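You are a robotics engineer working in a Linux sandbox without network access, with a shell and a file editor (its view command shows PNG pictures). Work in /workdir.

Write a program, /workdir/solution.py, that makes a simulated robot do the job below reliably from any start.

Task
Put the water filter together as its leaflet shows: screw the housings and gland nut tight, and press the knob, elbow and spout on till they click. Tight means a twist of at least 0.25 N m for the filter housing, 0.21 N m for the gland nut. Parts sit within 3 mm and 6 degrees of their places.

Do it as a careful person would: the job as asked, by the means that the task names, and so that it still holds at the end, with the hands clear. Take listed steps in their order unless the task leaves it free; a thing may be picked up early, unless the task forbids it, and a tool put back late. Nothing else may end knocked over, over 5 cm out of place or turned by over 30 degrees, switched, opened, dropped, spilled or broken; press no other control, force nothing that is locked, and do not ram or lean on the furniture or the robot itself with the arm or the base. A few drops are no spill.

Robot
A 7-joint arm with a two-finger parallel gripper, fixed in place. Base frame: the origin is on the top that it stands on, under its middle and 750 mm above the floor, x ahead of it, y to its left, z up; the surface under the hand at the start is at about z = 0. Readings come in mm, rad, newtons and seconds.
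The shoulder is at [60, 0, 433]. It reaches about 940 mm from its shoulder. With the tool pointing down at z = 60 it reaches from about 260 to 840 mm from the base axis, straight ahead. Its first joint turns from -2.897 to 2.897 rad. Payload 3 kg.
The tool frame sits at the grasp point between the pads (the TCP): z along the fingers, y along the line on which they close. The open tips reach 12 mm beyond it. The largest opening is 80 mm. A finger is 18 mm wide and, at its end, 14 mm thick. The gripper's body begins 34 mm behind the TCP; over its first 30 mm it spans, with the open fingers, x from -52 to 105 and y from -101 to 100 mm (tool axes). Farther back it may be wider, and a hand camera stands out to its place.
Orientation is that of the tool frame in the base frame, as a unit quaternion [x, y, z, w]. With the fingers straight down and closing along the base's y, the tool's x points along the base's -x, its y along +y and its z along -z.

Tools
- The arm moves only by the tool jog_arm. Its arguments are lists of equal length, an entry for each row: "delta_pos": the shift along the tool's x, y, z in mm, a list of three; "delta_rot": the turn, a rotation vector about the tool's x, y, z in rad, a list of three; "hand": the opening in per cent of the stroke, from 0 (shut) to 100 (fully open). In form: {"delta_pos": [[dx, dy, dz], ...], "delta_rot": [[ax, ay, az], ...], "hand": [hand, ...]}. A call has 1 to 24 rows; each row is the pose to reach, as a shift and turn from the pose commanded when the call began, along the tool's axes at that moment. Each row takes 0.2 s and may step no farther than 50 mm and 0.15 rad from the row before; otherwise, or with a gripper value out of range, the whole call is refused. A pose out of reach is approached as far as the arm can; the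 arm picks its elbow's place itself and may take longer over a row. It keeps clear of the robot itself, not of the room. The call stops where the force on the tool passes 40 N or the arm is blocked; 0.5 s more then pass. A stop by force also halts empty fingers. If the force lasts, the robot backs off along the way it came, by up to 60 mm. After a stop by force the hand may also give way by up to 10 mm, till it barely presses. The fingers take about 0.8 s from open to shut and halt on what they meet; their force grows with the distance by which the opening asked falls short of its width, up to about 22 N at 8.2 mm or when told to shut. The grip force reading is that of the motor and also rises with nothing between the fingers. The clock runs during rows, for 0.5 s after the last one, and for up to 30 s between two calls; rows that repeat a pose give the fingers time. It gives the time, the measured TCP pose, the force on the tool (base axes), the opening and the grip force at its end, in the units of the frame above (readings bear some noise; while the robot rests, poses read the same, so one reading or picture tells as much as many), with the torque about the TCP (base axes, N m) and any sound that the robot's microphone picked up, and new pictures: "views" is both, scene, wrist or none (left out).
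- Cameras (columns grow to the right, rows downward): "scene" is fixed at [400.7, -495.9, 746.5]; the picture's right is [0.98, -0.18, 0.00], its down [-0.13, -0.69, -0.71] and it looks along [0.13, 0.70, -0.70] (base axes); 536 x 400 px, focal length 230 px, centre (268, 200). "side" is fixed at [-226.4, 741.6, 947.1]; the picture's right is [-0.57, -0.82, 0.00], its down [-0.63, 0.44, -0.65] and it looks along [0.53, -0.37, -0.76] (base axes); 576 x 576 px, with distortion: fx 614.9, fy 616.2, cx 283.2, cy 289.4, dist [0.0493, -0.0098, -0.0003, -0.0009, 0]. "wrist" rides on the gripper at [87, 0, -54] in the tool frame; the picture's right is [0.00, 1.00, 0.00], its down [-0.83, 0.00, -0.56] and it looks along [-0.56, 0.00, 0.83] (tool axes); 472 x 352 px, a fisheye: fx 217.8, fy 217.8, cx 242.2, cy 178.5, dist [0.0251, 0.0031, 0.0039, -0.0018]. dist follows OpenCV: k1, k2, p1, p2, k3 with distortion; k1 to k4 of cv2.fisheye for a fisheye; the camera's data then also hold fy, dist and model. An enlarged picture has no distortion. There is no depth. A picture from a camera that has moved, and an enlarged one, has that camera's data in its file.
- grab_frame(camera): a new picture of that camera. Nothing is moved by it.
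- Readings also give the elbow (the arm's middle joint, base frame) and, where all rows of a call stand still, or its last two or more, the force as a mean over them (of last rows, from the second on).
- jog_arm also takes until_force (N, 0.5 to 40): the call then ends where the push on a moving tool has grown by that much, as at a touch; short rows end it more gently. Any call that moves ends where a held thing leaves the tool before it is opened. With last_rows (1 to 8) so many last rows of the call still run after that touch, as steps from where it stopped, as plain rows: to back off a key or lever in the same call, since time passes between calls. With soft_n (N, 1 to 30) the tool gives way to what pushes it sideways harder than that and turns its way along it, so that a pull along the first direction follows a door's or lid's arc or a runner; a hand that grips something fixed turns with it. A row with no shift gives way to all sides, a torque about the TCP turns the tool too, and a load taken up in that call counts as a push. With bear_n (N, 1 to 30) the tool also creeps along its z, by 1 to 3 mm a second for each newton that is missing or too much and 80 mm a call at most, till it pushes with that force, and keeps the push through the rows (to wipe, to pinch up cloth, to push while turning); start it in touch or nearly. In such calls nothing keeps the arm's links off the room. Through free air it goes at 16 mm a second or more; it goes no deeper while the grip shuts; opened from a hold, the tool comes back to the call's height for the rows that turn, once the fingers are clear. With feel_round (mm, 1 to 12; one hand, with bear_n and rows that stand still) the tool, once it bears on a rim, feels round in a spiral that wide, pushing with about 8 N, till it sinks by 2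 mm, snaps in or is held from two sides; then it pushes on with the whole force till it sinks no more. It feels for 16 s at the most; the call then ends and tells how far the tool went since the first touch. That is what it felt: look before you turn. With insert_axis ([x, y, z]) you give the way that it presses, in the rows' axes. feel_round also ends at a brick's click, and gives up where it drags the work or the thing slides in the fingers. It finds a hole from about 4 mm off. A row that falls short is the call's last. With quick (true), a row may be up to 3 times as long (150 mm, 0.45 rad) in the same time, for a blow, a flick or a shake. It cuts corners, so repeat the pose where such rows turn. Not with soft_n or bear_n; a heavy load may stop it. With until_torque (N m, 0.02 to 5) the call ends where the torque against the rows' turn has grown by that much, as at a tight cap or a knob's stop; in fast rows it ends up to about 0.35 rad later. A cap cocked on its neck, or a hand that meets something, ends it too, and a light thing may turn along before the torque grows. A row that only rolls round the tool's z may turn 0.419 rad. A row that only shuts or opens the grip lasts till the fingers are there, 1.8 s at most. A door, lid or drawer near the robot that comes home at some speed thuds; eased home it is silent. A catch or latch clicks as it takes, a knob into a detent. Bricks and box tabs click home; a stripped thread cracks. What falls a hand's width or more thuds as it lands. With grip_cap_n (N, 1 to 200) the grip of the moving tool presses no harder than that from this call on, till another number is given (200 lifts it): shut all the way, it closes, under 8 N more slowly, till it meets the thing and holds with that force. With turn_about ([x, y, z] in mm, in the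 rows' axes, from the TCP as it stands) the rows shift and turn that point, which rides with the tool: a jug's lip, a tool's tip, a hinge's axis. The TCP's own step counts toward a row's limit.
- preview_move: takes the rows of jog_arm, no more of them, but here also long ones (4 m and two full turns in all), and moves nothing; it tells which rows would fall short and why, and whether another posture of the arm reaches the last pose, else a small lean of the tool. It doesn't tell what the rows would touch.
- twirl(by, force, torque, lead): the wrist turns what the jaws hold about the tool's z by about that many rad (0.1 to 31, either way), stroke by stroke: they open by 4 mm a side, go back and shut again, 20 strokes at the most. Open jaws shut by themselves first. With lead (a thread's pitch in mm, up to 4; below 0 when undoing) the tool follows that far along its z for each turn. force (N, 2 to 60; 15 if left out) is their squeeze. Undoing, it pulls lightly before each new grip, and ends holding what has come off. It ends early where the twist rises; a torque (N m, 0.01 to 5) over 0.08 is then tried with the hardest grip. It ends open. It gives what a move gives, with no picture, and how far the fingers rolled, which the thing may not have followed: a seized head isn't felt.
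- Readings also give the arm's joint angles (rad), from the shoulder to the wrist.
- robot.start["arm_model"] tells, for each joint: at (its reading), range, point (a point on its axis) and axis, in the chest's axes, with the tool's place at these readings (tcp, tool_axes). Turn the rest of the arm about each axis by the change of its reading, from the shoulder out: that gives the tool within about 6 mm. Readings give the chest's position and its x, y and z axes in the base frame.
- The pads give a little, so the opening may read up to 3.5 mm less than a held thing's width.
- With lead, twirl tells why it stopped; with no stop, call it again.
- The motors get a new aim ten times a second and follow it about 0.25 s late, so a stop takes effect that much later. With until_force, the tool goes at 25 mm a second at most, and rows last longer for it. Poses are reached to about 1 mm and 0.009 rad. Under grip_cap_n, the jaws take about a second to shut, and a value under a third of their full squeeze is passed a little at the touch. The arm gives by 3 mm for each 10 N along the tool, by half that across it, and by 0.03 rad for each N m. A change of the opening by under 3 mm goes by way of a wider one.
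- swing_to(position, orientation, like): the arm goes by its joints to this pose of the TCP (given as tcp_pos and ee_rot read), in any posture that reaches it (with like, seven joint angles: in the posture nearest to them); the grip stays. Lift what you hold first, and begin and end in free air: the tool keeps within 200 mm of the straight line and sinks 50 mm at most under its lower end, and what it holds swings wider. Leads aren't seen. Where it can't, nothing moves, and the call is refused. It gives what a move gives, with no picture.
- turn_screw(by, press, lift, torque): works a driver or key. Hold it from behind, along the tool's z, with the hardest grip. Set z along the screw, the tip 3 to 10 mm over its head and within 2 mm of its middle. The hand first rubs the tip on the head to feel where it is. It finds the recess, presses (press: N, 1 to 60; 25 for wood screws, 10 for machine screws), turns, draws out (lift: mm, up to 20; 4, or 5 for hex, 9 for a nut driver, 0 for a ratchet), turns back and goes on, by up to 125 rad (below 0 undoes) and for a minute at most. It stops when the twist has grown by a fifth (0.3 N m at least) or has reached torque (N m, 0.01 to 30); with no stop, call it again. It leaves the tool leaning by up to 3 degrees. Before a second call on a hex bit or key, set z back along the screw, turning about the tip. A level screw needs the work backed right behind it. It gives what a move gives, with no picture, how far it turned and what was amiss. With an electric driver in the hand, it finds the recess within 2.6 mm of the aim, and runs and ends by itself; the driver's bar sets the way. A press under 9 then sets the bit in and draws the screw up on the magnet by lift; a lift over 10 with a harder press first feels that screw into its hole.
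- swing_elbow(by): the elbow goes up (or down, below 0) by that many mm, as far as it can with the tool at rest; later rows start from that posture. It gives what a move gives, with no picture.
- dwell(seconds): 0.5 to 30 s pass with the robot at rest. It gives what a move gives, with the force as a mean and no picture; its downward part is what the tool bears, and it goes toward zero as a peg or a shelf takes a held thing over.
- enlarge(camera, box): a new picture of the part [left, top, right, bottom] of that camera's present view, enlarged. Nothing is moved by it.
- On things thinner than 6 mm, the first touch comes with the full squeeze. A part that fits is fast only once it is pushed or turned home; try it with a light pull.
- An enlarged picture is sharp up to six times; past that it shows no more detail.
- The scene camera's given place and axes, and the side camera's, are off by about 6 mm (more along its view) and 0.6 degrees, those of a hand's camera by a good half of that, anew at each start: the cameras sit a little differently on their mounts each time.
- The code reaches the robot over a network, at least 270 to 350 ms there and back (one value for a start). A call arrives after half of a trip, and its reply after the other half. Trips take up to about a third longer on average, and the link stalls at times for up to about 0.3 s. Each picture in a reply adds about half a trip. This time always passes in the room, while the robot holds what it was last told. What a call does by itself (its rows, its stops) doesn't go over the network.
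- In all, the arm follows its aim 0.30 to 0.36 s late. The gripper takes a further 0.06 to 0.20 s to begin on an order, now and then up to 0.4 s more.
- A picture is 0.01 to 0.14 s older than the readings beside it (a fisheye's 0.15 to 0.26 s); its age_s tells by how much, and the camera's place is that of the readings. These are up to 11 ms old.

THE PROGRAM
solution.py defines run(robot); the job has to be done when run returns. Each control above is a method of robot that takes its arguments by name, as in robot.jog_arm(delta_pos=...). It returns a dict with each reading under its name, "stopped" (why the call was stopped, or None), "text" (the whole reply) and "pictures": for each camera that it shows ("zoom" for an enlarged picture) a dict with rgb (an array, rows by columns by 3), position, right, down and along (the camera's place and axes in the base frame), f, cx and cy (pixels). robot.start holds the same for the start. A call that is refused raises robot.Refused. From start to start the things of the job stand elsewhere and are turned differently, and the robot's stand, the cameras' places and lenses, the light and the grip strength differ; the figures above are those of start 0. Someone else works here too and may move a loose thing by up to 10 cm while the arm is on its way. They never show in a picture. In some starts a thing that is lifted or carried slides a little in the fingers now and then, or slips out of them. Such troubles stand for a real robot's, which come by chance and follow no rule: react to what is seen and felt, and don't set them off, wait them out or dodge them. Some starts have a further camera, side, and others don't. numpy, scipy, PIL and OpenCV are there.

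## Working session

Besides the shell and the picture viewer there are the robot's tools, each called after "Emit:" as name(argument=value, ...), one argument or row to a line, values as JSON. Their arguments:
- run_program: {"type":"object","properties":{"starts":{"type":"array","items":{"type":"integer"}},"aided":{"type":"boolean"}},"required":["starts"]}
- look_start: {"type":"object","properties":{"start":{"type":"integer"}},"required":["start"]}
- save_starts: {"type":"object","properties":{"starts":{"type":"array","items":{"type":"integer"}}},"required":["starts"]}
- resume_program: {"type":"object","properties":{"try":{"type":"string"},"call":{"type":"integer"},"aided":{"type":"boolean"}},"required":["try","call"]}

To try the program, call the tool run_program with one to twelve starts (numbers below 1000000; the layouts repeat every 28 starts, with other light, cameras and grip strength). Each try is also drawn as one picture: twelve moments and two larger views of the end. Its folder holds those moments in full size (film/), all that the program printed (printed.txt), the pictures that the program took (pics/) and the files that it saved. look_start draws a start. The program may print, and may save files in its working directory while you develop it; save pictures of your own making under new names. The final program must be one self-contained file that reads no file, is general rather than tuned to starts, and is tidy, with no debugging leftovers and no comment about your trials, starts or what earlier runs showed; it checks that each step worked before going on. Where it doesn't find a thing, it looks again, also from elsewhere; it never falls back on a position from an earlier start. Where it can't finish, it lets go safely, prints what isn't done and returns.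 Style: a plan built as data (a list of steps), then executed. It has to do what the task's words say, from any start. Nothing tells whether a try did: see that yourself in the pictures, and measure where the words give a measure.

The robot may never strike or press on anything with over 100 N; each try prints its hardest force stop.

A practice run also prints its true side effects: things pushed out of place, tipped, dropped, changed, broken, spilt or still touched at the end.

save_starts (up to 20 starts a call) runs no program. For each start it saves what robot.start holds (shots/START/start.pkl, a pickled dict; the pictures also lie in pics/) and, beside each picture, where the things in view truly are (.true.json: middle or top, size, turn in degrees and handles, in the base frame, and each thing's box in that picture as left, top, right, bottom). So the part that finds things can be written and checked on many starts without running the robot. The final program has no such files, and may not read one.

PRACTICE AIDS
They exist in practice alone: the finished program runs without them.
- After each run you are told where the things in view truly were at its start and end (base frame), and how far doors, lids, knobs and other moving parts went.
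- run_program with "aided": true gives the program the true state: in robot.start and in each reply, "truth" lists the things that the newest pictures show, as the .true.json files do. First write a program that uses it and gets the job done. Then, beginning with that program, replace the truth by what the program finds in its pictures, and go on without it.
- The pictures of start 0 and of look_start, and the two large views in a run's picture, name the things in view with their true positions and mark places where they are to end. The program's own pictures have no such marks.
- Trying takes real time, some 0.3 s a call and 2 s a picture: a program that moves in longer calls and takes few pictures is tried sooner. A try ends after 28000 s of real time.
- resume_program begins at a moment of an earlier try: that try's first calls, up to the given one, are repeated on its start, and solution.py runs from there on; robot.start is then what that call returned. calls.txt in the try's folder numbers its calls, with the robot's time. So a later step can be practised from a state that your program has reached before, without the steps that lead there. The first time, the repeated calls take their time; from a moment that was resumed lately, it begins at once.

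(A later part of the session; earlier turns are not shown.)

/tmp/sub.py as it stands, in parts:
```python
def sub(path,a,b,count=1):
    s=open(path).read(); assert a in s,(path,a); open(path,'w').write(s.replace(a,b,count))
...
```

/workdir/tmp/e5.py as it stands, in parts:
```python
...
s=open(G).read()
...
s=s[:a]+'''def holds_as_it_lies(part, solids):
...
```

```bash
cd /workdir; cat build.sh lg.sh calls.sh; cat dev/full.py dev/logproxy.py dev/only.py; ls runs | tail -30; cat dev/sub.py; cat dev/data.py
```

```text
#!/bin/bash
# build.sh            -> final solution.py
# build.sh dev/a.py.. -> src + logging proxy + given dev files
cd /workdir
if [ $# -eq 0 ]; then cat src/[0-9]*.py > solution.py; else cat src/[0-9]*.py dev/logproxy.py "$@" > solution.py; fi
cp solution.py tmp/s.py
python3 -c "import sys; sys.path.insert(0,'tmp'); import s" && wc -l solution.py
#!/bin/bash
# lg.sh RUN START [from-regex] [to-regex] ; A=1 shows the calls too
f=$(ls -d /workdir/runs/*$1_start$2)/out.txt
sed -n "/${3:-.}/,/${4:-ZZZZ}/p" $f | if [ -z "$A" ]; then grep -v '^  '; else cat; fi | sed 's/filter //;s/seal //;s/cartridge/cart/;s/valve //;s/swivel //;s/inlet //;s/gland //;s/, /,/g;s/until_//;s/r=0,0,0 //;s/-0,/0,/g' | cut -c1-${W:-190}
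#!/bin/bash
# calls.sh RUN START FROM TO : log lines between two call numbers (Q=1 keeps joints)
f=$(ls -d /workdir/runs/*$1_start$2)/out.txt
awk -v a=$3 -v b=$4 '/^  #/{n=substr($1,2)+0} n>=a&&n<=b' $f | sed 's/filter //;s/seal //;s/cartridge/cart/;s/valve //;s/swivel //;s/inlet //;s/gland //;s/, /,/g;s/until_//;s/-0,/0,/g;s/r=0,0,-\?0 //;s/jog_a //' | if [ -z "$Q" ]; then sed 's/ q [-0-9.,]*//'; else cat; fi | cut -c1-${W:-200}


# ======== DEV: hooks round the real program
def S(T): return 'None' if T is None else f'({T[0,3]:.1f},{T[1,3]:.1f},{T[2,3]:.1f} y{heading(T[:3,0])/DEG:.0f} t{between(T[:3,2],Z)/DEG:.1f})'
DEV = {}
def truth_error(th, pose=None):
    pose = th.pose if pose is None else pose
    T = DEV['r'].truth
    if pose is None or not T: return '?'
    c = apply(pose, (8.5, 0, 20) if th.kind is ELBOW else (32.4, 0, 76) if th.kind is SPOUT else th.kind.middle)
    ts = [t for t in T if th.name.rstrip(' 123') in t['name']]
    if not ts: return '?'
    t = min(ts, key=lambda t: np.linalg.norm(c - t['centre'])); return f"err {(c - t['centre']).round(1).tolist()} tilt {t['tilt']}"
def hook(cls, name, after=None, before=None):
    old = getattr(cls, name)
    def new(self, *a, **k):
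        state = before(self, *a, **k) if before else None
        t0 = time.process_time(); out = old(self, *a, **k)
        if after: after(self, out, state, time.process_time() - t0, *a, **k)
        return out
    setattr(cls, name, new)
def keep(self, v, state, dt, *a):
    f = DEV['f']
    with open('looks.pkl', 'ab') as o:
        pickle.dump(dict(n=DEV['r'].n, png=cv2.imencode('.png', v.rgb)[1], f=v.f, centre=v.centre, tool=v.tool, pose=f.arm.pose, gap=f.arm.gap, joints=f.arm.joints, lens=(v.lens.mount, v.lens.white),
                         things=[(t.name, t.pose, t.score, t.on and t.on.name) for t in f.room.things], held=f.held and f.held.name, grip=f.grip, truth=DEV['r'].truth, step=DEV.get('step'), spots=f.room.spots), o)
hook(Scout, 'shoot', keep)
def lean_of(h): return round(math.degrees(math.acos(np.clip(-h.tool[2, 2], -1, 1))))
hook(Fitter, 'prepare', lambda s, c, _, dt, p, seat: log(f'PREP {p.name} at {S(p.pose)} {truth_error(p)} cost {c.cost:.0f} lean {lean_of(c.hold)} w{c.hold.width} to {c.goal.seat.on or "table"} cpu {dt:.0f}'))
hook(Scout, 'confirm', lambda s, ok, p0, dt, th, v: log(f'CONF #{DEV["r"].n} {th.name} {ok} s{th.score:.2f} moved {np.linalg.norm(th.middle - p0):.1f} {S(th.pose)} {truth_error(th)}'), lambda s, th, v: th.middle)
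hook(Room, 'search', lambda s, ok, _, dt, th, v, *a: log(f'SRCH #{DEV["r"].n} {th.name} {ok} s{th.score:.2f} {S(th.pose)} {truth_error(th)} views {len(v)} cpu {dt:.1f}'))
hook(Room, 'locate', lambda s, o, p0, dt, th, v, **k: log(f'LOCA #{DEV["r"].n} {th.name} {k or ""} s{th.score:.2f} by {(th.pose[:2, 3] - p0[:2, 3]).round(1)} {(heading(th.pose[:3, 0]) - heading(p0[:3, 0])) / DEG:.2f} riders ' + ' '.join(truth_error(p)[4:-7] for p in s.parts if p.on is th and p.kind is RING)), lambda s, th, v, **k: th.pose)
hook(Fitter, 'stroke', lambda s, a, _, dt, b, ax, sp, th, tw: (DEV.update(turned=DEV.get('turned', 0) + a), is_tight(tw, th) and (log(f'TIGHT after {DEV.pop("turned") / math.tau:.2f} turns, twists {np.round(tw[-14:], 2).tolist()}'))))
hook(Fitter, 'close_on', lambda s, ok, _, dt, p, h: log(f'GRIP {p.name} {ok} gap {s.arm.gap} of {h.width} force {DEV["r"].last["grasp_force"]}'))
def after_sight(s, pose, st, dt, *a):
    d = st[0] @ inverse(s.grip); d = inverse(s.grip) @ st[0]; p = s.held
    foot = apply(inverse(s.grip), (0, 0, 0)) - apply(inverse(st[0]), (0, 0, 0))
    log(f'SIGHT #{DEV["r"].n} {p.name} foot moved {foot.round(1)} turned {(rotvec(d) / DEG).round(1)} {truth_error(p)} (before {truth_error(p, s.arm.pose @ inverse(st[0]))}) base moved {(s.room.base.pose[:2, 3] - st[1][:2, 3]).round(1)} goal {S(pose)}')
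hook(Fitter, 'sight', after_sight, lambda s, *a: (s.grip, s.room.base.pose))
hook(Fitter, 'lower', lambda s, ok, n0, dt, pose, seat: log(f'LOWER {s.held.name} {ok} calls {DEV["r"].n - n0} d {(s.held.pose[:3, 3] - pose[:3, 3]).round(1)} {truth_error(s.held)}'), lambda *a: DEV['r'].n)
_strokes = choose_strokes
def choose_strokes(*a):
    s = _strokes(*a); log('STROKES', s and (lean_of(s[0]), round(s[1].cost), s[2])); return s
_carry_out = carry_out
def carry_out(fitter, step, part):
    if DEV.get('only') and not any(k in step.part for k in DEV['only']): return
    DEV['step'] = step.part; log(f'STEP {step.part} #{DEV["r"].n} t{DEV["r"].last["time_s"]:.0f} cpu {time.process_time():.0f}'); return _carry_out(fitter, step, part)
hook(Fitter, '__init__', lambda s, *a: DEV.update(f=s))
def watch_truth(self, out, st, dt, reply):
    T, f = reply.get('truth'), DEV.get('f')
    if not T or not f: return
    T = [t for t in T if not any(k in t['name'] for k in ('base', 'leaflet', 'board'))]
    old = DEV.setdefault('T', [dict(t) for t in T])
    if len(old) == len(T):
        for o, t in zip(old, T):
            near = np.linalg.norm(np.array(t['centre']) - f.arm.pose[:3, 3]) < 130 and DEV.get('step', '').rstrip(' 123') in t['name']
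            if np.linalg.norm(np.array(o['centre']) - t['centre']) > 2.5 or near:
                if not near: log(f'MOVED #{DEV["r"].n} {t["name"]} {o["centre"]} -> {t["centre"]} tilt {t["tilt"]} tcp {f.arm.pose[:3, 3].round()}')
                o.update(t)
hook(Arm, 'read', watch_truth)
_print = print
def print(*a, **k):
    if 'file' in k: return _print(*a, **k)
    log('PRINT', *a); _print(*a)
_run = run
def run(robot):
    DEV['r'] = r = Proxy(robot)
    try: _run(r)
    except Exception: log('CRASH', traceback.format_exc()); _print('CRASH')
    log(f'END t{r.last["time_s"]:.0f} cpu {time.process_time():.0f}')
    b = DEV['f'].room.base.pose
    for t in r.truth or []: log('FINAL', t['name'], apply(inverse(b), t['centre']).round(1), t['tilt'], round(t['yaw'] - heading(b[:3, 0]) / DEG) % 360)


# ======== DEV: logging proxy
import pickle, sys, time, traceback
np.set_printoptions(precision=2, suppress=True, linewidth=220)
OUT = None
def log(*a):
    global OUT
    if OUT is None: OUT = open('out.txt', 'w')
    print(*a, file=OUT); OUT.flush()
KEYS = ('time_s','tcp_pos','ee_rot','wrist_force','moment','finger_gap','grasp_force','joint angles','elbow','chest position','chest axes')
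class Proxy:
    def __init__(s, robot):
        s._r = robot; s.start = robot.start; s.Refused = robot.Refused; s.n = 0; s.truth = robot.start.get('truth'); s.last = robot.start
    def __getattr__(s, name):
        fn = getattr(s._r, name)
        def call(**kw):
            short = {k: (np.round(v, 2).tolist() if isinstance(v, (list, float)) else v) for k, v in kw.items() if k not in ('delta_pos', 'delta_rot', 'hand', 'orientation', 'like')}
            if 'hand' in kw: short = dict(n=len(kw['hand']), d=np.round(kw['delta_pos'][-1], 1).tolist(), r=np.round(kw['delta_rot'][-1], 3).tolist(), h=round(kw['hand'][-1] * .8, 1), **short)
            s.n += 1
            try: r = fn(**kw)
            except s.Refused as e:
                log(f'  #{s.n} {name} {short} REFUSED {e}'); raise
            if 'truth' in r: s.truth = r['truth']
            if 'tcp_pos' in r:
                s.last = r
                extra = [l[:150] for l in r['text'].split('\n') if l.split(':')[0] not in KEYS + ('mean force',) and 'joints allow a turn' not in l and not l.startswith('stopped')]
                st = str(r['stopped'] or '').replace('the force on the tool changed by as much as was asked', 'TOUCH').replace("; the commanded pose now lies on the row's line, as far along as the tool got", '').replace('stopped in ', '')
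                f = lambda v: ','.join('%g' % x for x in v)
                log(f"  #{s.n} {name[:5]} {' '.join(f'{k}={f(v) if isinstance(v, list) else v}' for k, v in short.items() if k != 'position')} > t{r['time_s']:.0f} p {f(r['tcp_pos'])} F {f(r['wrist_force'])} M {f(r['moment'])} g {r['finger_gap']} q {f(np.round(r['joint angles'], 2))}", st, extra or '')
            elif 'heard' in r.get('text', ''): log('  pic', [l for l in r['text'].split('\n') if 'heard' in l])
            return r
        return call
DEV['only'] = ('spout', 'elbow')
028_start15
028_start16
028_start17
028_start18
028_start19
028_start20
028_start21
029_start12
029_start27
029_start3
029_start9
030_start9
031_start0
031_start10
031_start12
031_start16
031_start24
031_start3
031_start4
031_start9
032_start0
032_start10
032_start12
032_start15
032_start16
032_start21
032_start24
032_start3
032_start4
032_start9
def sub(path,a,b,count=1):
    s=open(path).read(); assert a in s,(path,a); open(path,'w').write(s.replace(a,b,count))
def cut(path,a,b,new):
    s=open(path).read(); i=s.index(a); j=s.index(b,i) if b else len(s); open(path,'w').write(s[:i]+new+s[j:])
import sys,glob,pickle,json,time
sys.path[:0]=['/workdir/tmp','/workdir/dev','/workdir']
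import numpy as np, cv2
from mont import mont
from layouts import things
np.set_printoptions(precision=2,suppress=True,linewidth=200)
def survey(n):
    return pickle.load(open(sorted(glob.glob(f'/workdir/runs/*_start{n}/survey.pkl'))[-1],'rb'))
from s import *
def views_of(d, tags=('inner','outer')):
    lens=Lens(CAMERA.copy(),np.ones(3,np.float32)); V=[]
    for v in d['views']:
        if v['tag'] in tags: w=View(v['pic'],lens,80); w.tag=v['tag']; V.append(w)
    return lens,V
def draw(view,items,others=[],scale=2,crop=None):
    im=cv2.resize(view.rgb,None,fx=scale,fy=scale,interpolation=cv2.INTER_CUBIC)
    for kind,pose in items:
        P=view.samples(kind.outline,pose)[0][view.visible(kind.outline,pose,others)]
        for u in (view.project(P)[0]+.5)*scale: im[int(u[1]):int(u[1])+2,int(u[0]):int(u[0])+2]=(255,0,255)
    if crop:
        u=((view.project(apply(items[0][1],items[0][0].middle))[0]+.5)*scale).astype(int); im=np.pad(im,((crop,crop),(crop,crop),(0,0))); u=np.clip(u,0,472*scale)
        im=im[u[1]:u[1]+2*crop,u[0]:u[0]+2*crop]
    return im
def show(T): return f'({T[0,3]:.1f},{T[1,3]:.1f},{T[2,3]:.1f}) yaw {heading(T[:3,0])/DEG:.1f} tilt {between(T[:3,2],Z)/DEG:.0f}'
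def kit():
    return [Thing('ring',RING) for _ in range(3)]+[Thing('housing',HOUSING) for _ in range(3)]+[Thing(c,cartridge(k)) for c,k in (('orange','orange'),('black','black'),('white','pale'))]+[Thing(n,k) for n,k in (('spout',SPOUT),('knob',KNOB),('spindle',SPINDLE),('elbow',ELBOW),('nut',NUT))]
def centre(th,pose):
    c={'elbow':(8.5,0,20),'spout':(32.4,0,76)}.get(th.name,th.kind.middle); return apply(pose,c)
def error(th,pose,known):
    if pose is None: return 999,None
    c=centre(th,pose); t=min((t for t in known if th.name in t['name']),key=lambda t:np.linalg.norm(c-t['centre'])); return np.linalg.norm(c-t['centre']),t
def residuals(kind,pairs,others=[]):
    """median outward offsets per solid and sort of edge; pairs=(view,pose)"""
    o=kind.outline; idx=np.concatenate([[k]*len(edge_samples(s)) for k,s in enumerate(kind.shape)]); R={}
    for v,pose in pairs:
        seen=v.visible(o,pose,others)
        if not seen.any(): continue
        P,N,_,border=v.samples(o,pose); off,st,px=v.edges(P[seen],N[seen],2.0)
        ax=np.array([kind.shape[k].pose[:3,2] for k in idx]); top=(o.second*ax).sum(-1)
        for k,t,fl,b,x,s_ in zip(idx[seen],top[seen],o.flank[seen],border[seen],off,st):
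            R.setdefault((int(k),'flank' if fl and not t else ('top' if t>0 else 'bot' if t<0 else 'side')+('' if b else '-in')),[]).append((x,s_))
    for k in sorted({k for k,_ in R}):
        s=kind.shape[k]; print(f'  {k} r{s.half[0]:.1f} z{s.pose[2,3]-s.half[2]:.1f}..{s.pose[2,3]+s.half[2]:.1f}',' | '.join(f'{w} n{len(v)} {np.median([a[0] for a in v]):+.2f}~{np.median(np.abs(np.array(v)[:,0]-np.median(np.array(v)[:,0]))):.2f} s{np.median([a[1] for a in v]):.2f}' for (kk,w),v in sorted(R.items()) if kk==k))
def load(path):
    d=pickle.load(open(path,'rb')); lens=Lens(*d['lens']); V=[]
    for p in d['pics']:
        C=p['tool']@CAMERA; V.append(View(dict(rgb=p['rgb'],f=p['f'],cx=p['centre'][0]+.5,cy=p['centre'][1]+.5,position=C[:3,3],right=C[:3,0],down=C[:3,1],along=C[:3,2]),lens,p['gap']))
    room=Room(kit())
    for th,(nm,p,s) in zip(room.things,d['things']): th.pose,th.score=p,s
    return d,lens,V,room
def looks(run,start):
    out=[]
    with open(glob.glob(f'/workdir/runs/*{run}_start{start}/looks.pkl')[0],'rb') as f:
        while True:
            try: out.append(pickle.load(f))
            except EOFError: return {d['n']:d for d in out}
def view_of(d,lens=None):
    C=d['tool']@CAMERA
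    return View(dict(rgb=cv2.imdecode(d['png'],1),f=d['f'],cx=d['centre'][0]+.5,cy=d['centre'][1]+.5,position=C[:3,3],right=C[:3,0],down=C[:3,1],along=C[:3,2]),lens or Lens(*d['lens']),d['gap'])
def state(d):
    parts=[Thing(s.part,s.kind) for s in PLAN]; room=Room(parts); by={t.name:t for t in room.things}
    for nm,p,s,on in d['things']: by[nm].pose,by[nm].score,by[nm].on=p,s,by.get(on)
    room.walls=[WALL.moved(room.base.pose)] if room.base.pose is not None else []
    room.spots=d["spots"]; return room,by
```

```bash
cd /workdir; ./build.sh dev/full.py; python3 -m pyflakes solution.py 2>&1 | head; cat dev/layouts.py; ls tmp | head -80
```

```text
1952 solution.py
python3.13: No module named pyflakes
import json,glob,pickle,numpy as np
def things(n):
    out=[]
    for f in sorted(glob.glob(f'/workdir/shots/{n}/pics/*.true.json')):
        d=json.load(open(f)); d=d if isinstance(d,list) else d.get('things',d)
        for t in d:
            if not any(o['name']==t['name'] and np.linalg.norm(np.array(o['centre'])-t['centre'])<3 for o in out): out.append(t)
    return out
if __name__=='__main__':
    for n in range(28):
        s=pickle.load(open(f'/workdir/shots/{n}/start.pkl','rb'))
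        T=things(n); b=[t for t in T if 'base' in t['name']]
        print(n,s['tcp_pos'],list(s['pictures']),len(T),[ (t.get('centre'),t['yaw']) for t in b])
a.png
b.png
bases.pkl
c.png
dist.py
e1.py
e2.py
e3.py
e4.py
e5.py
ed1.py
ed2.py
ed3.py
elbow15.pkl
elbow21.pkl
elbow24.pkl
elbow4.pkl
lib.py
m1.py
m2.py
m3.py
m4.py
o.txt
o1
o1.txt
o2
o2.txt
room0.pkl
room1.pkl
room10.pkl
room11.pkl
room2.pkl
room3.pkl
room4.pkl
room5.pkl
room6.pkl
room7.pkl
room8.pkl
room9.pkl
s.py
src_031
t.py
t1.py
t10.py
t11.py
t12.py
t13.py
t14.py
t15.py
t16.py
t17.py
t18.py
t2.py
t3.py
t4.py
t5.py
t6.py
t7.py
t8.py
t9.py
v.py
v1.py
v2.py
```

```bash
cd /workdir; for s in 12 3 9 0; do ./lg.sh 031 $s | grep -E "^STEP|^END" | tr '\n' ';' | cut -c1-900; echo; done
```

```text
STEP ring 1 #50 t79 cpu 22;STEP ring 2 #70 t135 cpu 23;STEP ring 3 #89 t172 cpu 24;STEP white cart #109 t208 cpu 25;STEP black cart #127 t238 cpu 25;STEP orange cart #146 t273 cpu 26;STEP housing 1 #166 t311 cpu 27;STEP housing 2 #227 t497 cpu 29;STEP housing 3 #285 t679 cpu 30;STEP spindle #346 t871 cpu 34;STEP nut #374 t931 cpu 39;STEP knob #522 t1282 cpu 46;STEP elbow #551 t1332 cpu 48;STEP spout #624 t1506 cpu 74;END t1838 cpu 95;

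STEP ring 1 #46 t65 cpu 22;STEP ring 2 #65 t119 cpu 23;STEP ring 3 #134 t261 cpu 32;STEP white cart #153 t300 cpu 34;STEP black cart #172 t336 cpu 35;STEP orange cart #191 t371 cpu 36;STEP housing 1 #210 t409 cpu 36;STEP housing 2 #267 t596 cpu 38;STEP housing 3 #324 t784 cpu 40;STEP spindle #390 t978 cpu 43;STEP nut #416 t1031 cpu 44;STEP knob #526 t1319 cpu 48;STEP elbow #557 t1378 cpu 50;STEP spout #603 t1476 cpu 63;END t1630 cpu 82;

STEP ring 1 #47 t72 cpu 25;STEP ring 2 #68 t132 cpu 26;STEP ring 3 #86 t166 cpu 27;STEP white cart #106 t203 cpu 28;STEP black cart #124 t238 cpu 28;STEP orange cart #143 t276 cpu 29;STEP housing 1 #164 t321 cpu 31;STEP housing 2 #231 t542 cpu 34;END t694 cpu 52;

STEP ring 1 #50 t77 cpu 22;STEP ring 2 #69 t131 cpu 23;STEP ring 3 #89 t172 cpu 24;STEP white cart #108 t206 cpu 25;STEP black cart #126 t239 cpu 25;STEP orange cart #145 t276 cpu 27;STEP housing 1 #165 t314 cpu 27;STEP housing 2 #231 t508 cpu 30;STEP housing 3 #288 t694 cpu 31;STEP spindle #360 t916 cpu 34;STEP nut #389 t976 cpu 36;END t1030 cpu 38;
```

```bash
cd /workdir; python3 - <<'E'
import sys; sys.path.insert(0,'dev')
from sub import *
sub('dev/logproxy.py',"            s.n += 1\n","            s.n += 1\n            if s.n > globals().get('DEV', {}).get('calls', 1000): raise RuntimeError('dev: call budget')\n")
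E
./build.sh dev/full.py
```

```text
1953 solution.py
```

Emit:
run_program(
  starts=[12,3,9,4,10,15,21,0,16,24,19,6],
  aided=true,
)

```text
start 12: the program ran to its end; ended at 2227 s after 1000 calls; force stops 0; side effects: wf elbow is still touched; picture: runs/033_start12/film.png
truly, at the start (base frame, mm): seal ring middle [227.0, 121.0, 20.0], turned -91.0 degrees; white cartridge middle [363.0, 490.0, 43.0], turned 5.0 degrees; seal ring middle [225.0, 41.0, 20.0], turned -91.0 degrees; black cartridge middle [10.0, 481.0, 43.0], turned 140.0 degrees; seal ring middle [224.0, -39.0, 20.0], turned -91.0 degrees; orange cartridge middle [163.0, 708.0, 43.0], turned 89.0 degrees; valve spindle middle [410.0, -113.0, 22.0], turned -118.0 degrees; filter housing middle [189.0, 798.0, 60.0], turned 76.0 degrees; filter housing middle [376.0, 714.0, 60.0], turned -127.0 degrees; filter housing middle [107.0, 502.0, 60.0], turned -71.0 degrees; gland nut middle [340.0, -116.0, 7.0], turned -111.0 degrees; valve knob middle [480.0, 114.0, 10.0], turned -85.0 degrees; swivel spout middle [389.0, -4.0, 86.0], turned 179.0 degrees; inlet elbow middle [257.0, -126.0, 8.0], turned -95.0 degrees; filter parts board middle [308.0, 39.0, 22.0], turned -91.0 degrees; water filter leaflet middle [549.0, 423.0, 133.0], turned -97.0 degrees
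truly, at the end (base frame, mm): seal ring middle [262.0, 294.0, 34.0], turned -171.0 degrees; white cartridge middle [262.0, 458.0, 91.0], turned 15.0 degrees; seal ring middle [262.0, 376.0, 34.0], turned -171.0 degrees; black cartridge middle [262.0, 376.0, 91.0], turned 100.0 degrees; seal ring middle [262.0, 458.0, 34.0], turned -101.0 degrees; orange cartridge middle [262.0, 295.0, 91.0], turned 48.0 degrees; valve spindle middle [237.0, 219.0, 54.0], turned -49.0 degrees; filter housing middle [262.0, 377.0, 96.0], turned 48.0 degrees; filter housing middle [262.0, 459.0, 96.0], turned -134.0 degrees; filter housing middle [262.0, 295.0, 96.0], turned -127.0 degrees; gland nut middle [236.0, 219.0, 46.0], turned -14.0 degrees; valve knob middle [237.0, 219.0, 73.0], turned 2.0 degrees; swivel spout middle [389.0, -4.0, 86.0], turned 179.0 degrees; inlet elbow middle [263.0, 529.0, 52.0], turned -90.0 degrees; filter base middle [262.0, 359.0, 32.0], turned -90.0 degrees; water filter leaflet middle [549.0, 423.0, 133.0], turned -97.0 degrees
filter housing 3: the filter housing 3 slipped out of the fingers
inlet elbow: the inlet elbow would not go on
CRASH

start 3: the program ran to its end; ended at 2077 s after 1000 calls; force stops 0; side effects: none; picture: runs/033_start3/film.png
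truly, at the start (base frame, mm): seal ring middle [172.0, -164.0, 20.0], turned 179.0 degrees; white cartridge middle [766.0, -27.0, 43.0], turned -68.0 degrees; seal ring middle [93.0, -162.0, 20.0], turned 179.0 degrees; black cartridge middle [655.0, -395.0, 43.0], turned 33.0 degrees; seal ring middle [13.0, -160.0, 20.0], turned 179.0 degrees; orange cartridge middle [508.0, -110.0, 43.0], turned -32.0 degrees; valve spindle middle [288.0, -326.0, 22.0], turned 160.0 degrees; filter housing middle [700.0, -117.0, 60.0], turned 79.0 degrees; filter housing middle [643.0, -282.0, 60.0], turned 78.0 degrees; filter housing middle [743.0, -303.0, 60.0], turned -56.0 degrees; gland nut middle [386.0, -315.0, 7.0], turned 32.0 degrees; valve knob middle [-66.0, -212.0, 10.0], turned -65.0 degrees; swivel spout middle [47.0, -326.0, 86.0], turned 89.0 degrees; inlet elbow middle [185.0, -325.0, 18.0], turned 163.0 degrees; filter parts board middle [91.0, -245.0, 22.0], turned 179.0 degrees; water filter leaflet middle [363.0, -530.0, 133.0], turned -178.0 degrees
truly, at the end (base frame, mm): seal ring middle [509.0, -214.0, 34.0], turned -50.0 degrees; white cartridge middle [509.0, -214.0, 91.0], turned -88.0 degrees; seal ring middle [427.0, -214.0, 34.0], turned -121.0 degrees; black cartridge middle [428.0, -214.0, 91.0], turned 3.0 degrees; seal ring middle [345.0, -214.0, 34.0], turned -120.0 degrees; orange cartridge middle [345.0, -213.0, 91.0], turned -71.0 degrees; valve spindle middle [270.0, -188.0, 54.0], turned -112.0 degrees; filter housing middle [428.0, -214.0, 96.0], turned 61.0 degrees; filter housing middle [346.0, -214.0, 96.0], turned 70.0 degrees; filter housing middle [510.0, -214.0, 96.0], turned -64.0 degrees; gland nut middle [270.0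, -188.0, 46.0], turned -52.0 degrees; valve knob middle [270.0, -188.0, 73.0], turned 26.0 degrees; swivel spout middle [47.0, -326.0, 86.0], turned 89.0 degrees; inlet elbow middle [462.0, -420.0, 9.0], turned -139.0 degrees
inlet elbow: the inlet elbow slipped out of the fingers
inlet elbow: the hand cannot get at the inlet elbow
inlet elbow: the hand cannot get at the inlet elbow
CRASH

start 9: the program ran to its end; ended at 2206 s after 920 calls; force stops 0; side effects: none; picture: runs/033_start9/film.png
truly, at the start (base frame, mm): seal ring middle [202.0, -204.0, 20.0], turned -84.0 degrees; white cartridge middle [397.0, 157.0, 43.0], turned -142.0 degrees; seal ring middle [211.0, -284.0, 20.0], turned -84.0 degrees; black cartridge middle [396.0, 281.0, 43.0], turned -10.0 degrees; seal ring middle [219.0, -363.0, 20.0], turned -84.0 degrees; orange cartridge middle [514.0, 398.0, 43.0], turned -26.0 degrees; valve spindle middle [365.0, 59.0, 22.0], turned -80.0 degrees; filter housing middle [355.0, 366.0, 60.0], turned -159.0 degrees; filter housing middle [145.0, 335.0, 60.0], turned -90.0 degrees; filter housing middle [31.0, 404.0, 60.0], turned -126.0 degrees; gland nut middle [307.0, -436.0, 7.0], turned -94.0 degrees; valve knob middle [333.0, -255.0, 20.0], turned 24.0 degrees; swivel spout middle [379.0, -307.0, 86.0], turned -174.0 degrees; inlet elbow middle [482.0, -249.0, 8.0], turned 151.0 degrees; water filter leaflet middle [552.0, 64.0, 133.0], turned -89.0 degrees; filter parts board middle [293.0, -275.0, 22.0], turned -84.0 degrees
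truly, at the end (base frame, mm): seal ring middle [262.0, 80.0, 34.0], turned -41.0 degrees; white cartridge middle [263.0, 161.0, 91.0], turned 108.0 degrees; seal ring middle [262.0, -2.0, 34.0], turned -99.0 degrees; black cartridge middle [263.0, 79.0, 91.0], turned 110.0 degrees; seal ring middle [263.0, 161.0, 34.0], turned -51.0 degrees; orange cartridge middle [261.0, -3.0, 91.0], turned 63.0 degrees; valve spindle middle [235.0, -78.0, 54.0], turned -161.0 degrees; filter housing middle [262.0, -2.0, 96.0], turned -158.0 degrees; filter housing middle [263.0, 162.0, 96.0], turned -119.0 degrees; filter housing middle [263.0, 80.0, 96.0], turned 65.0 degrees; gland nut middle [235.0, -78.0, 46.0], turned 12.0 degrees; valve knob middle [235.0, -78.0, 73.0], turned -136.0 degrees; swivel spout middle [259.0, -78.0, 109.0], turned -91.0 degrees; inlet elbow middle [264.0, 232.0, 52.0], turned -91.0 degrees; filter base middle [262.0, 62.0, 32.0], turned -91.0 degrees; filter parts board middle [293.0, -274.0, 22.0], turned -84.0 degrees

start 4: the program ran to its end; ended at 2380 s after 1000 calls; force stops 0; side effects: none; picture: runs/033_start4/film.png
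truly, at the start (base frame, mm): seal ring middle [30.0, -253.0, 20.0], turned -124.0 degrees; white cartridge middle [524.0, -16.0, 43.0], turned 31.0 degrees; seal ring middle [-15.0, -319.0, 20.0], turned -124.0 degrees; black cartridge middle [351.0, 272.0, 43.0], turned -141.0 degrees; seal ring middle [-60.0, -385.0, 20.0], turned -124.0 degrees; orange cartridge middle [473.0, 94.0, 43.0], turned 124.0 degrees; valve spindle middle [297.0, -309.0, 22.0], turned 55.0 degrees; filter housing middle [212.0, 128.0, 60.0], turned -35.0 degrees; filter housing middle [635.0, 184.0, 60.0], turned -150.0 degrees; filter housing middle [533.0, 235.0, 60.0], turned -65.0 degrees; gland nut middle [28.0, -461.0, 17.0], turned 56.0 degrees; valve knob middle [-30.0, -446.0, 20.0], turned -38.0 degrees; swivel spout middle [98.0, -446.0, 86.0], turned 146.0 degrees; inlet elbow middle [115.0, -488.0, 13.0], turned 123.0 degrees; water filter leaflet middle [568.0, -215.0, 133.0], turned -131.0 degrees; filter base middle [301.0, -74.0, 32.0], turned -135.0 degrees
truly, at the end (base frame, mm): seal ring middle [254.0, -120.0, 34.0], turned -54.0 degrees; white cartridge middle [370.0, -4.0, 91.0], turned -167.0 degrees; seal ring middle [371.0, -5.0, 34.0], turned -5.0 degrees; black cartridge middle [312.0, -62.0, 91.0], turned -67.0 degrees; seal ring middle [312.0, -62.0, 34.0], turned 44.0 degrees; orange cartridge middle [255.0, -120.0, 91.0], turned -172.0 degrees; valve spindle middle [183.0, -155.0, 54.0], turned -82.0 degrees; filter housing middle [254.0, -120.0, 96.0], turned -68.0 degrees; filter housing middle [313.0, -62.0, 96.0], turned -103.0 degrees; filter housing middle [371.0, -4.0, 96.0], turned -107.0 degrees; gland nut middle [182.0, -155.0, 46.0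], turned 56.0 degrees; valve knob middle [183.0, -155.0, 73.0], turned 135.0 degrees; swivel spout middle [99.0, -446.0, 86.0], turned 146.0 degrees; inlet elbow middle [115.0, -488.0, 13.0], turned 122.0 degrees; filter parts board middle [54.0, -365.0, 22.0], turned -124.0 degrees
white cartridge: the white cartridge would not go on
valve knob: the valve knob could not be carried to its place
CRASH

start 10: the program ran to its end; ended at 2043 s after 882 calls; force stops 0; side effects: none; picture: runs/033_start10/film.png
truly, at the start (base frame, mm): seal ring middle [27.0, -286.0, 20.0], turned -140.0 degrees; white cartridge middle [570.0, -115.0, 43.0], turned 93.0 degrees; seal ring middle [-34.0, -337.0, 20.0], turned -140.0 degrees; black cartridge middle [291.0, 242.0, 43.0], turned -70.0 degrees; seal ring middle [-96.0, -388.0, 20.0], turned -140.0 degrees; orange cartridge middle [461.0, 9.0, 43.0], turned -138.0 degrees; valve spindle middle [80.0, -400.0, 32.0], turned -86.0 degrees; filter housing middle [294.0, -250.0, 60.0], turned -100.0 degrees; filter housing middle [220.0, 111.0, 60.0], turned -145.0 degrees; filter housing middle [597.0, -10.0, 60.0], turned 9.0 degrees; gland nut middle [168.0, -390.0, 14.0], turned -60.0 degrees; valve knob middle [-198.0, -337.0, 10.0], turned -70.0 degrees; swivel spout middle [38.0, -491.0, 86.0], turned 130.0 degrees; inlet elbow middle [-79.0, -492.0, 12.0], turned -170.0 degrees; water filter leaflet middle [428.0, -356.0, 133.0], turned -132.0 degrees; filter base middle [230.0, -145.0, 32.0], turned -135.0 degrees
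truly, at the end (base frame, mm): seal ring middle [186.0, -191.0, 34.0], turned -105.0 degrees; white cartridge middle [302.0, -75.0, 91.0], turned -32.0 degrees; seal ring middle [302.0, -74.0, 34.0], turned -115.0 degrees; black cartridge middle [243.0, -133.0, 91.0], turned -135.0 degrees; seal ring middle [243.0, -132.0, 34.0], turned 134.0 degrees; orange cartridge middle [185.0, -191.0, 91.0], turned -83.0 degrees; valve spindle middle [113.0, -225.0, 54.0], turned -132.0 degrees; filter housing middle [243.0, -132.0, 96.0], turned -33.0 degrees; filter housing middle [185.0, -190.0, 96.0], turned -179.0 degrees; filter housing middle [301.0, -74.0, 96.0], turned 47.0 degrees; gland nut middle [113.0, -226.0, 46.0], turned -43.0 degrees; valve knob middle [113.0, -225.0, 73.0], turned -125.0 degrees; swivel spout middle [130.0, -242.0, 109.0], turned -136.0 degrees; inlet elbow middle [351.0, -25.0, 52.0], turned -136.0 degrees; filter base middle [230.0, -145.0, 32.0], turned -135.0 degrees; filter parts board middle [19.0, -402.0, 22.0], turned -140.0 degrees
gland nut: the hand cannot get at the gland nut
inlet elbow: the inlet elbow slipped out of the fingers

start 15: the program ran to its end; ended at 1700 s after 673 calls; force stops 0; side effects: none; picture: runs/033_start15/film.png
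truly, at the start (base frame, mm): seal ring middle [21.0, -290.0, 20.0], turned -135.0 degrees; white cartridge middle [408.0, -136.0, 43.0], turned -39.0 degrees; seal ring middle [-35.0, -346.0, 20.0], turned -135.0 degrees; black cartridge middle [690.0, -36.0, 43.0], turned -37.0 degrees; seal ring middle [-92.0, -403.0, 20.0], turned -135.0 degrees; orange cartridge middle [575.0, 5.0, 43.0], turned -78.0 degrees; valve spindle middle [-8.0, -591.0, 22.0], turned -164.0 degrees; filter housing middle [311.0, -253.0, 60.0], turned -50.0 degrees; filter housing middle [405.0, 182.0, 60.0], turned -134.0 degrees; filter housing middle [440.0, 286.0, 60.0], turned -80.0 degrees; gland nut middle [158.0, -574.0, 7.0], turned -45.0 degrees; valve knob middle [-88.0, -178.0, 10.0], turned -167.0 degrees; swivel spout middle [52.0, -493.0, 86.0], turned 135.0 degrees; inlet elbow middle [137.0, -355.0, 20.0], turned 108.0 degrees; grow dome middle [600.0, 204.0, 19.0], turned -135.0 degrees; level float middle [562.0, 272.0, 45.0], turned -135.0 degrees
truly, at the end (base frame, mm): seal ring middle [244.0, -134.0, 34.0], turned -56.0 degrees; white cartridge middle [303.0, -76.0, 91.0], turned 86.0 degrees; seal ring middle [186.0, -192.0, 34.0], turned -47.0 degrees; black cartridge middle [244.0, -134.0, 91.0], turned 58.0 degrees; seal ring middle [303.0, -76.0, 34.0], turned 24.0 degrees; orange cartridge middle [186.0, -191.0, 91.0], turned -13.0 degrees; valve spindle middle [113.0, -226.0, 54.0], turned 159.0 degrees; filter housing middle [186.0, -191.0, 96.0], turned -43.0 degrees; filter housing middle [303.0, -76.0, 96.0], turned -177.0 degrees; filter housing middle [244.0, -133.0, 96.0], turned 103.0 degrees; gland nut middle [114.0, -226.0, 46.0], turned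 160.0 degrees; valve knob middle [113.0, -226.0, 73.0], turned -172.0 degrees; swivel spout middle [130.0, -243.0, 109.0], turned -134.0 degrees; inlet elbow middle [353.0, -26.0, 52.0], turned -134.0 degrees; filter base middle [232.0, -146.0, 32.0], turned -135.0 degrees; filter parts board middle [23.0, -405.0, 22.0], turned -135.0 degrees

start 21: the program ran to its end; ended at 1713 s after 646 calls; force stops 0; side effects: none; picture: runs/033_start21/film.png
truly, at the start (base frame, mm): seal ring middle [14.0, -271.0, 20.0], turned -136.0 degrees; white cartridge middle [394.0, 275.0, 43.0], turned -139.0 degrees; seal ring middle [-44.0, -326.0, 20.0], turned -136.0 degrees; black cartridge middle [223.0, 107.0, 43.0], turned 87.0 degrees; seal ring middle [-102.0, -382.0, 20.0], turned -136.0 degrees; orange cartridge middle [352.0, 168.0, 43.0], turned -174.0 degrees; valve spindle middle [5.0, -601.0, 22.0], turned -138.0 degrees; filter housing middle [662.0, -114.0, 60.0], turned -6.0 degrees; filter housing middle [443.0, 57.0, 60.0], turned 82.0 degrees; filter housing middle [520.0, -23.0, 60.0], turned -102.0 degrees; gland nut middle [230.0, -591.0, 7.0], turned -82.0 degrees; valve knob middle [-82.0, -195.0, 10.0], turned -110.0 degrees; swivel spout middle [40.0, -475.0, 86.0], turned 134.0 degrees; inlet elbow middle [-63.0, -480.0, 12.0], turned -79.0 degrees; water filter leaflet middle [432.0, -317.0, 133.0], turned -133.0 degrees; filter base middle [230.0, -145.0, 32.0], turned -135.0 degrees
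truly, at the end (base frame, mm): seal ring middle [183.0, -189.0, 34.0], turned -96.0 degrees; white cartridge middle [299.0, -73.0, 91.0], turned -72.0 degrees; seal ring middle [300.0, -74.0, 34.0], turned -116.0 degrees; black cartridge middle [241.0, -131.0, 91.0], turned 12.0 degrees; seal ring middle [241.0, -132.0, 34.0], turned -146.0 degrees; orange cartridge middle [183.0, -190.0, 91.0], turned 80.0 degrees; valve spindle middle [111.0, -225.0, 54.0], turned 157.0 degrees; filter housing middle [241.0, -132.0, 96.0], turned 110.0 degrees; filter housing middle [183.0, -189.0, 96.0], turned 29.0 degrees; filter housing middle [300.0, -74.0, 96.0], turned -55.0 degrees; gland nut middle [111.0, -225.0, 46.0], turned 41.0 degrees; valve knob middle [111.0, -225.0, 73.0], turned -155.0 degrees; swivel spout middle [128.0, -241.0, 109.0], turned -136.0 degrees; inlet elbow middle [350.0, -24.0, 52.0], turned -135.0 degrees; filter base middle [229.0, -144.0, 32.0], turned -135.0 degrees; filter parts board middle [13.0, -385.0, 22.0], turned -136.0 degrees

start 0: the program ran to its end; ended at 2261 s after 1000 calls; force stops 0; side effects: none; picture: runs/033_start0/film.png
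truly, at the start (base frame, mm): seal ring middle [287.0, -13.0, 20.0], turned -103.0 degrees; white cartridge middle [64.0, 453.0, 43.0], turned -124.0 degrees; seal ring middle [270.0, -91.0, 20.0], turned -103.0 degrees; black cartridge middle [326.0, 598.0, 43.0], turned 14.0 degrees; seal ring middle [252.0, -169.0, 20.0], turned -103.0 degrees; orange cartridge middle [382.0, 427.0, 43.0], turned 23.0 degrees; valve spindle middle [168.0, -245.0, 22.0], turned -122.0 degrees; filter housing middle [237.0, 677.0, 60.0], turned -158.0 degrees; filter housing middle [347.0, 518.0, 60.0], turned 32.0 degrees; filter housing middle [353.0, 683.0, 60.0], turned 45.0 degrees; gland nut middle [90.0, -143.0, 7.0], turned 77.0 degrees; valve knob middle [377.0, -195.0, 20.0], turned 86.0 degrees; swivel spout middle [421.0, -169.0, 86.0], turned 167.0 degrees; inlet elbow middle [378.0, -60.0, 18.0], turned -39.0 degrees; water filter leaflet middle [538.0, 275.0, 133.0], turned -90.0 degrees; filter base middle [265.0, 260.0, 32.0], turned -90.0 degrees
truly, at the end (base frame, mm): seal ring middle [263.0, 195.0, 34.0], turned -51.0 degrees; white cartridge middle [263.0, 358.0, 91.0], turned -165.0 degrees; seal ring middle [264.0, 359.0, 34.0], turned -111.0 degrees; black cartridge middle [263.0, 276.0, 91.0], turned -47.0 degrees; seal ring middle [264.0, 277.0, 34.0], turned -80.0 degrees; orange cartridge middle [263.0, 195.0, 91.0], turned -167.0 degrees; filter housing middle [263.0, 194.0, 96.0], turned -115.0 degrees; filter housing middle [263.0, 276.0, 96.0], turned 14.0 degrees; filter housing middle [264.0, 358.0, 96.0], turned 28.0 degrees; gland nut middle [237.0, 118.0, 46.0], turned 102.0 degrees; valve knob middle [237.0, 119.0, 73.0], turned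 -173.0 degrees; swivel spout middle [421.0, -169.0, 86.0], turned 167.0 degrees; inlet elbow middle [441.0, -61.0, 30.0], turned -73.0 degrees; filter parts board middle [350.0, -110.0, 22.0], turned -103.0 degrees; water filter leaflet middle [538.0, 275.0, 133.0], turned -90.0 degrees; filter base middle [263.0, 258.0, 32.0], turned -90.0 degrees
inlet elbow: the inlet elbow could not be gripped
CRASH

start 16: the program ran to its end; ended at 1489 s after 587 calls; force stops 0; side effects: none; picture: runs/033_start16/film.png
truly, at the start (base frame, mm): seal ring middle [235.0, -68.0, 20.0], turned -139.0 degrees; white cartridge middle [726.0, 216.0, 43.0], turned 148.0 degrees; seal ring middle [175.0, -120.0, 20.0], turned -139.0 degrees; black cartridge middle [627.0, 233.0, 43.0], turned 143.0 degrees; seal ring middle [115.0, -173.0, 20.0], turned -139.0 degrees; orange cartridge middle [599.0, 64.0, 43.0], turned -60.0 degrees; valve spindle middle [288.0, -106.0, 32.0], turned 12.0 degrees; filter housing middle [447.0, 257.0, 60.0], turned -43.0 degrees; filter housing middle [779.0, 145.0, 60.0], turned 55.0 degrees; filter housing middle [850.0, 265.0, 60.0], turned 171.0 degrees; gland nut middle [246.0, -144.0, 17.0], turned -64.0 degrees; valve knob middle [174.0, -320.0, 14.0], turned -65.0 degrees; swivel spout middle [252.0, -272.0, 86.0], turned 131.0 degrees; inlet elbow middle [380.0, -289.0, 8.0], turned -36.0 degrees; water filter leaflet middle [643.0, -136.0, 133.0], turned -140.0 degrees; filter parts board middle [229.0, -182.0, 22.0], turned -139.0 degrees
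truly, at the end (base frame, mm): seal ring middle [511.0, 139.0, 34.0], turned 145.0 degrees; white cartridge middle [511.0, 139.0, 91.0], turned 152.0 degrees; seal ring middle [452.0, 80.0, 34.0], turned -124.0 degrees; black cartridge middle [452.0, 81.0, 91.0], turned 148.0 degrees; seal ring middle [394.0, 23.0, 34.0], turned -115.0 degrees; orange cartridge middle [395.0, 23.0, 91.0], turned -66.0 degrees; valve spindle middle [323.0, -12.0, 54.0], turned 35.0 degrees; filter housing middle [453.0, 81.0, 96.0], turned -65.0 degrees; filter housing middle [511.0, 139.0, 96.0], turned 52.0 degrees; filter housing middle [395.0, 23.0, 96.0], turned -32.0 degrees; gland nut middle [323.0, -12.0, 46.0], turned -78.0 degrees; valve knob middle [323.0, -12.0, 73.0], turned 109.0 degrees; swivel spout middle [339.0, -29.0, 109.0], turned -135.0 degrees; inlet elbow middle [561.0, 188.0, 52.0], turned -135.0 degrees; filter base middle [440.0, 68.0, 32.0], turned -135.0 degrees; filter parts board middle [229.0, -182.0, 22.0], turned -139.0 degrees

start 24: the program ran to its end; ended at 1014 s after 416 calls; force stops 0; side effects: none; picture: runs/033_start24/film.png
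truly, at the start (base frame, mm): seal ring middle [203.0, -322.0, 20.0], turned -93.0 degrees; white cartridge middle [371.0, 142.0, 43.0], turned -136.0 degrees; seal ring middle [199.0, -402.0, 20.0], turned -93.0 degrees; black cartridge middle [264.0, 231.0, 43.0], turned -136.0 degrees; seal ring middle [195.0, -482.0, 20.0], turned -93.0 degrees; orange cartridge middle [192.0, 219.0, 43.0], turned 159.0 degrees; valve spindle middle [366.0, -263.0, 7.0], turned 177.0 degrees; filter housing middle [382.0, 19.0, 60.0], turned 127.0 degrees; filter housing middle [382.0, 323.0, 60.0], turned -80.0 degrees; filter housing middle [127.0, 298.0, 60.0], turned 69.0 degrees; gland nut middle [313.0, -294.0, 17.0], turned 90.0 degrees; valve knob middle [361.0, -228.0, 10.0], turned -151.0 degrees; swivel spout middle [361.0, -452.0, 86.0], turned 177.0 degrees; inlet elbow middle [250.0, -542.0, 8.0], turned -162.0 degrees; water filter leaflet middle [545.0, 68.0, 133.0], turned -87.0 degrees; filter base middle [265.0, -40.0, 32.0], turned -90.0 degrees
truly, at the end (base frame, mm): seal ring middle [268.0, -100.0, 34.0], turned 9.0 degrees; white cartridge middle [275.0, 64.0, 91.0], turned -149.0 degrees; seal ring middle [274.0, 65.0, 34.0], turned 38.0 degrees; black cartridge middle [272.0, -17.0, 91.0], turned 172.0 degrees; seal ring middle [271.0, -17.0, 34.0], turned 69.0 degrees; orange cartridge middle [269.0, -99.0, 91.0], turned 37.0 degrees; valve spindle middle [366.0, -263.0, 7.0], turned 177.0 degrees; filter housing middle [382.0, 19.0, 60.0], turned 127.0 degrees; filter housing middle [264.0, 230.0, 60.0], turned -80.0 degrees; filter housing middle [274.0, 65.0, 96.0], turned 29.0 degrees; gland nut middle [313.0, -294.0, 17.0], turned 90.0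 degrees; valve knob middle [361.0, -228.0, 10.0], turned -151.0 degrees; swivel spout middle [361.0, -452.0, 86.0], turned 177.0 degrees; inlet elbow middle [250.0, -542.0, 8.0], turned -162.0 degrees; grow dome middle [280.0, 468.0, 19.0], turned -90.0 degrees; level float middle [205.0, 490.0, 45.0], turned -90.0 degrees
filter housing 2: the filter housing 2 could not be carried to its place
filter housing 2: the filter housing 2 could not be carried to its place
filter housing 2: the filter housing 2 could not be carried to its place
filter housing 2: the filter housing 2 could not be carried to its place
Stopped: the filter housing 2 has been tried 4 times
Not done: filter housing 2, screw it tight
Not done: filter housing 3, screw it tight
Not done: valve spindle, stand it in the valve
Not done: gland nut, screw it tight
Not done: valve knob, press it on
Not done: inlet elbow, press it in
Not done: swivel spout, press it in

start 19: the program ran to its end; ended at 2429 s after 1000 calls; force stops 2, the hardest at 40 N; side effects: none; picture: runs/033_start19/film.png
truly, at the start (base frame, mm): seal ring middle [213.0, -185.0, 20.0], turned -87.0 degrees; white cartridge middle [141.0, 266.0, 43.0], turned -96.0 degrees; seal ring middle [217.0, -265.0, 20.0], turned -87.0 degrees; black cartridge middle [140.0, 439.0, 43.0], turned -172.0 degrees; seal ring middle [221.0, -345.0, 20.0], turned -87.0 degrees; orange cartridge middle [474.0, 345.0, 43.0], turned -139.0 degrees; valve spindle middle [114.0, -277.0, 22.0], turned -112.0 degrees; filter housing middle [393.0, 182.0, 60.0], turned 72.0 degrees; filter housing middle [214.0, 431.0, 60.0], turned 38.0 degrees; filter housing middle [378.0, 286.0, 60.0], turned -151.0 degrees;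 gland nut middle [322.0, -388.0, 12.0], turned 104.0 degrees; valve knob middle [402.0, -418.0, 10.0], turned -54.0 degrees; swivel spout middle [384.0, -299.0, 86.0], turned -177.0 degrees; inlet elbow middle [196.0, -435.0, 8.0], turned -141.0 degrees; filter parts board middle [300.0, -261.0, 22.0], turned -87.0 degrees; water filter leaflet middle [561.0, 32.0, 133.0], turned -90.0 degrees
truly, at the end (base frame, mm): seal ring middle [269.0, -3.0, 34.0], turned -62.0 degrees; white cartridge middle [272.0, 160.0, 91.0], turned -126.0 degrees; seal ring middle [271.0, 78.0, 34.0], turned -81.0 degrees; black cartridge middle [271.0, 78.0, 91.0], turned -124.0 degrees; seal ring middle [272.0, 160.0, 34.0], turned -41.0 degrees; orange cartridge middle [269.0, -4.0, 91.0], turned -72.0 degrees; valve spindle middle [241.0, -79.0, 54.0], turned -105.0 degrees; filter housing middle [268.0, -4.0, 96.0], turned 159.0 degrees; filter housing middle [272.0, 160.0, 96.0], turned 49.0 degrees; filter housing middle [270.0, 78.0, 96.0], turned -80.0 degrees; gland nut middle [241.0, -79.0, 46.0], turned 25.0 degrees; valve knob middle [289.0, -326.0, 24.0], turned 52.0 degrees; swivel spout middle [384.0, -299.0, 86.0], turned -177.0 degrees; inlet elbow middle [196.0, -435.0, 8.0], turned -141.0 degrees; filter parts board middle [300.0, -261.0, 22.0], turned -87.0 degrees; filter base middle [270.0, 60.0, 32.0], turned -91.0 degrees
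filter housing 2: the filter housing 2 could not be carried to its place
filter housing 3: the filter housing 3 could not be carried to its place
filter housing 3: the filter housing 3 could not be carried to its place
filter housing 3: the filter housing 3 could not be carried to its place
gland nut: the gland nut slipped out of the fingers
gland nut: the gland nut slipped out of the fingers
valve knob: the valve knob slipped out of the fingers
valve knob: the valve knob slipped out of the fingers
CRASH

start 6: the program ran to its end; ended at 1762 s after 728 calls; force stops 0; side effects: none; picture: runs/033_start6/film.png
truly, at the start (base frame, mm): seal ring middle [92.0, -219.0, 20.0], turned -135.0 degrees; white cartridge middle [431.0, 287.0, 43.0], turned -115.0 degrees; seal ring middle [35.0, -276.0, 20.0], turned -135.0 degrees; black cartridge middle [228.0, 139.0, 43.0], turned 3.0 degrees; seal ring middle [-21.0, -332.0, 20.0], turned -135.0 degrees; orange cartridge middle [537.0, 17.0, 43.0], turned 27.0 degrees; valve spindle middle [180.0, -320.0, 32.0], turned -156.0 degrees; filter housing middle [602.0, 211.0, 60.0], turned 138.0 degrees; filter housing middle [785.0, 85.0, 60.0], turned -156.0 degrees; filter housing middle [528.0, 141.0, 60.0], turned 140.0 degrees; gland nut middle [-5.0, -183.0, 7.0], turned 73.0 degrees; valve knob middle [-150.0, -196.0, 10.0], turned -156.0 degrees; swivel spout middle [122.0, -422.0, 86.0], turned 135.0 degrees; inlet elbow middle [-42.0, -446.0, 8.0], turned -58.0 degrees; grow dome middle [670.0, 274.0, 19.0], turned -135.0 degrees; level float middle [633.0, 343.0, 45.0], turned -135.0 degrees
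truly, at the end (base frame, mm): seal ring middle [313.0, -59.0, 34.0], turned -37.0 degrees; white cartridge middle [371.0, -2.0, 91.0], turned -30.0 degrees; seal ring middle [372.0, -2.0, 34.0], turned -117.0 degrees; black cartridge middle [313.0, -59.0, 91.0], turned -62.0 degrees; seal ring middle [254.0, -116.0, 34.0], turned -86.0 degrees; orange cartridge middle [254.0, -117.0, 91.0], turned 122.0 degrees; valve spindle middle [182.0, -152.0, 54.0], turned 156.0 degrees; filter housing middle [254.0, -117.0, 96.0], turned -16.0 degrees; filter housing middle [371.0, -2.0, 96.0], turned -160.0 degrees; filter housing middle [313.0, -59.0, 96.0], turned 157.0 degrees; gland nut middle [181.0, -151.0, 46.0], turned 77.0 degrees; valve knob middle [182.0, -152.0, 73.0], turned -78.0 degrees; swivel spout middle [198.0, -168.0, 109.0], turned -136.0 degrees; inlet elbow middle [422.0, 47.0, 52.0], turned -136.0 degrees; filter base middle [300.0, -72.0, 32.0], turned -136.0 degrees; water filter leaflet middle [424.0, -337.0, 133.0], turned -134.0 degrees
```

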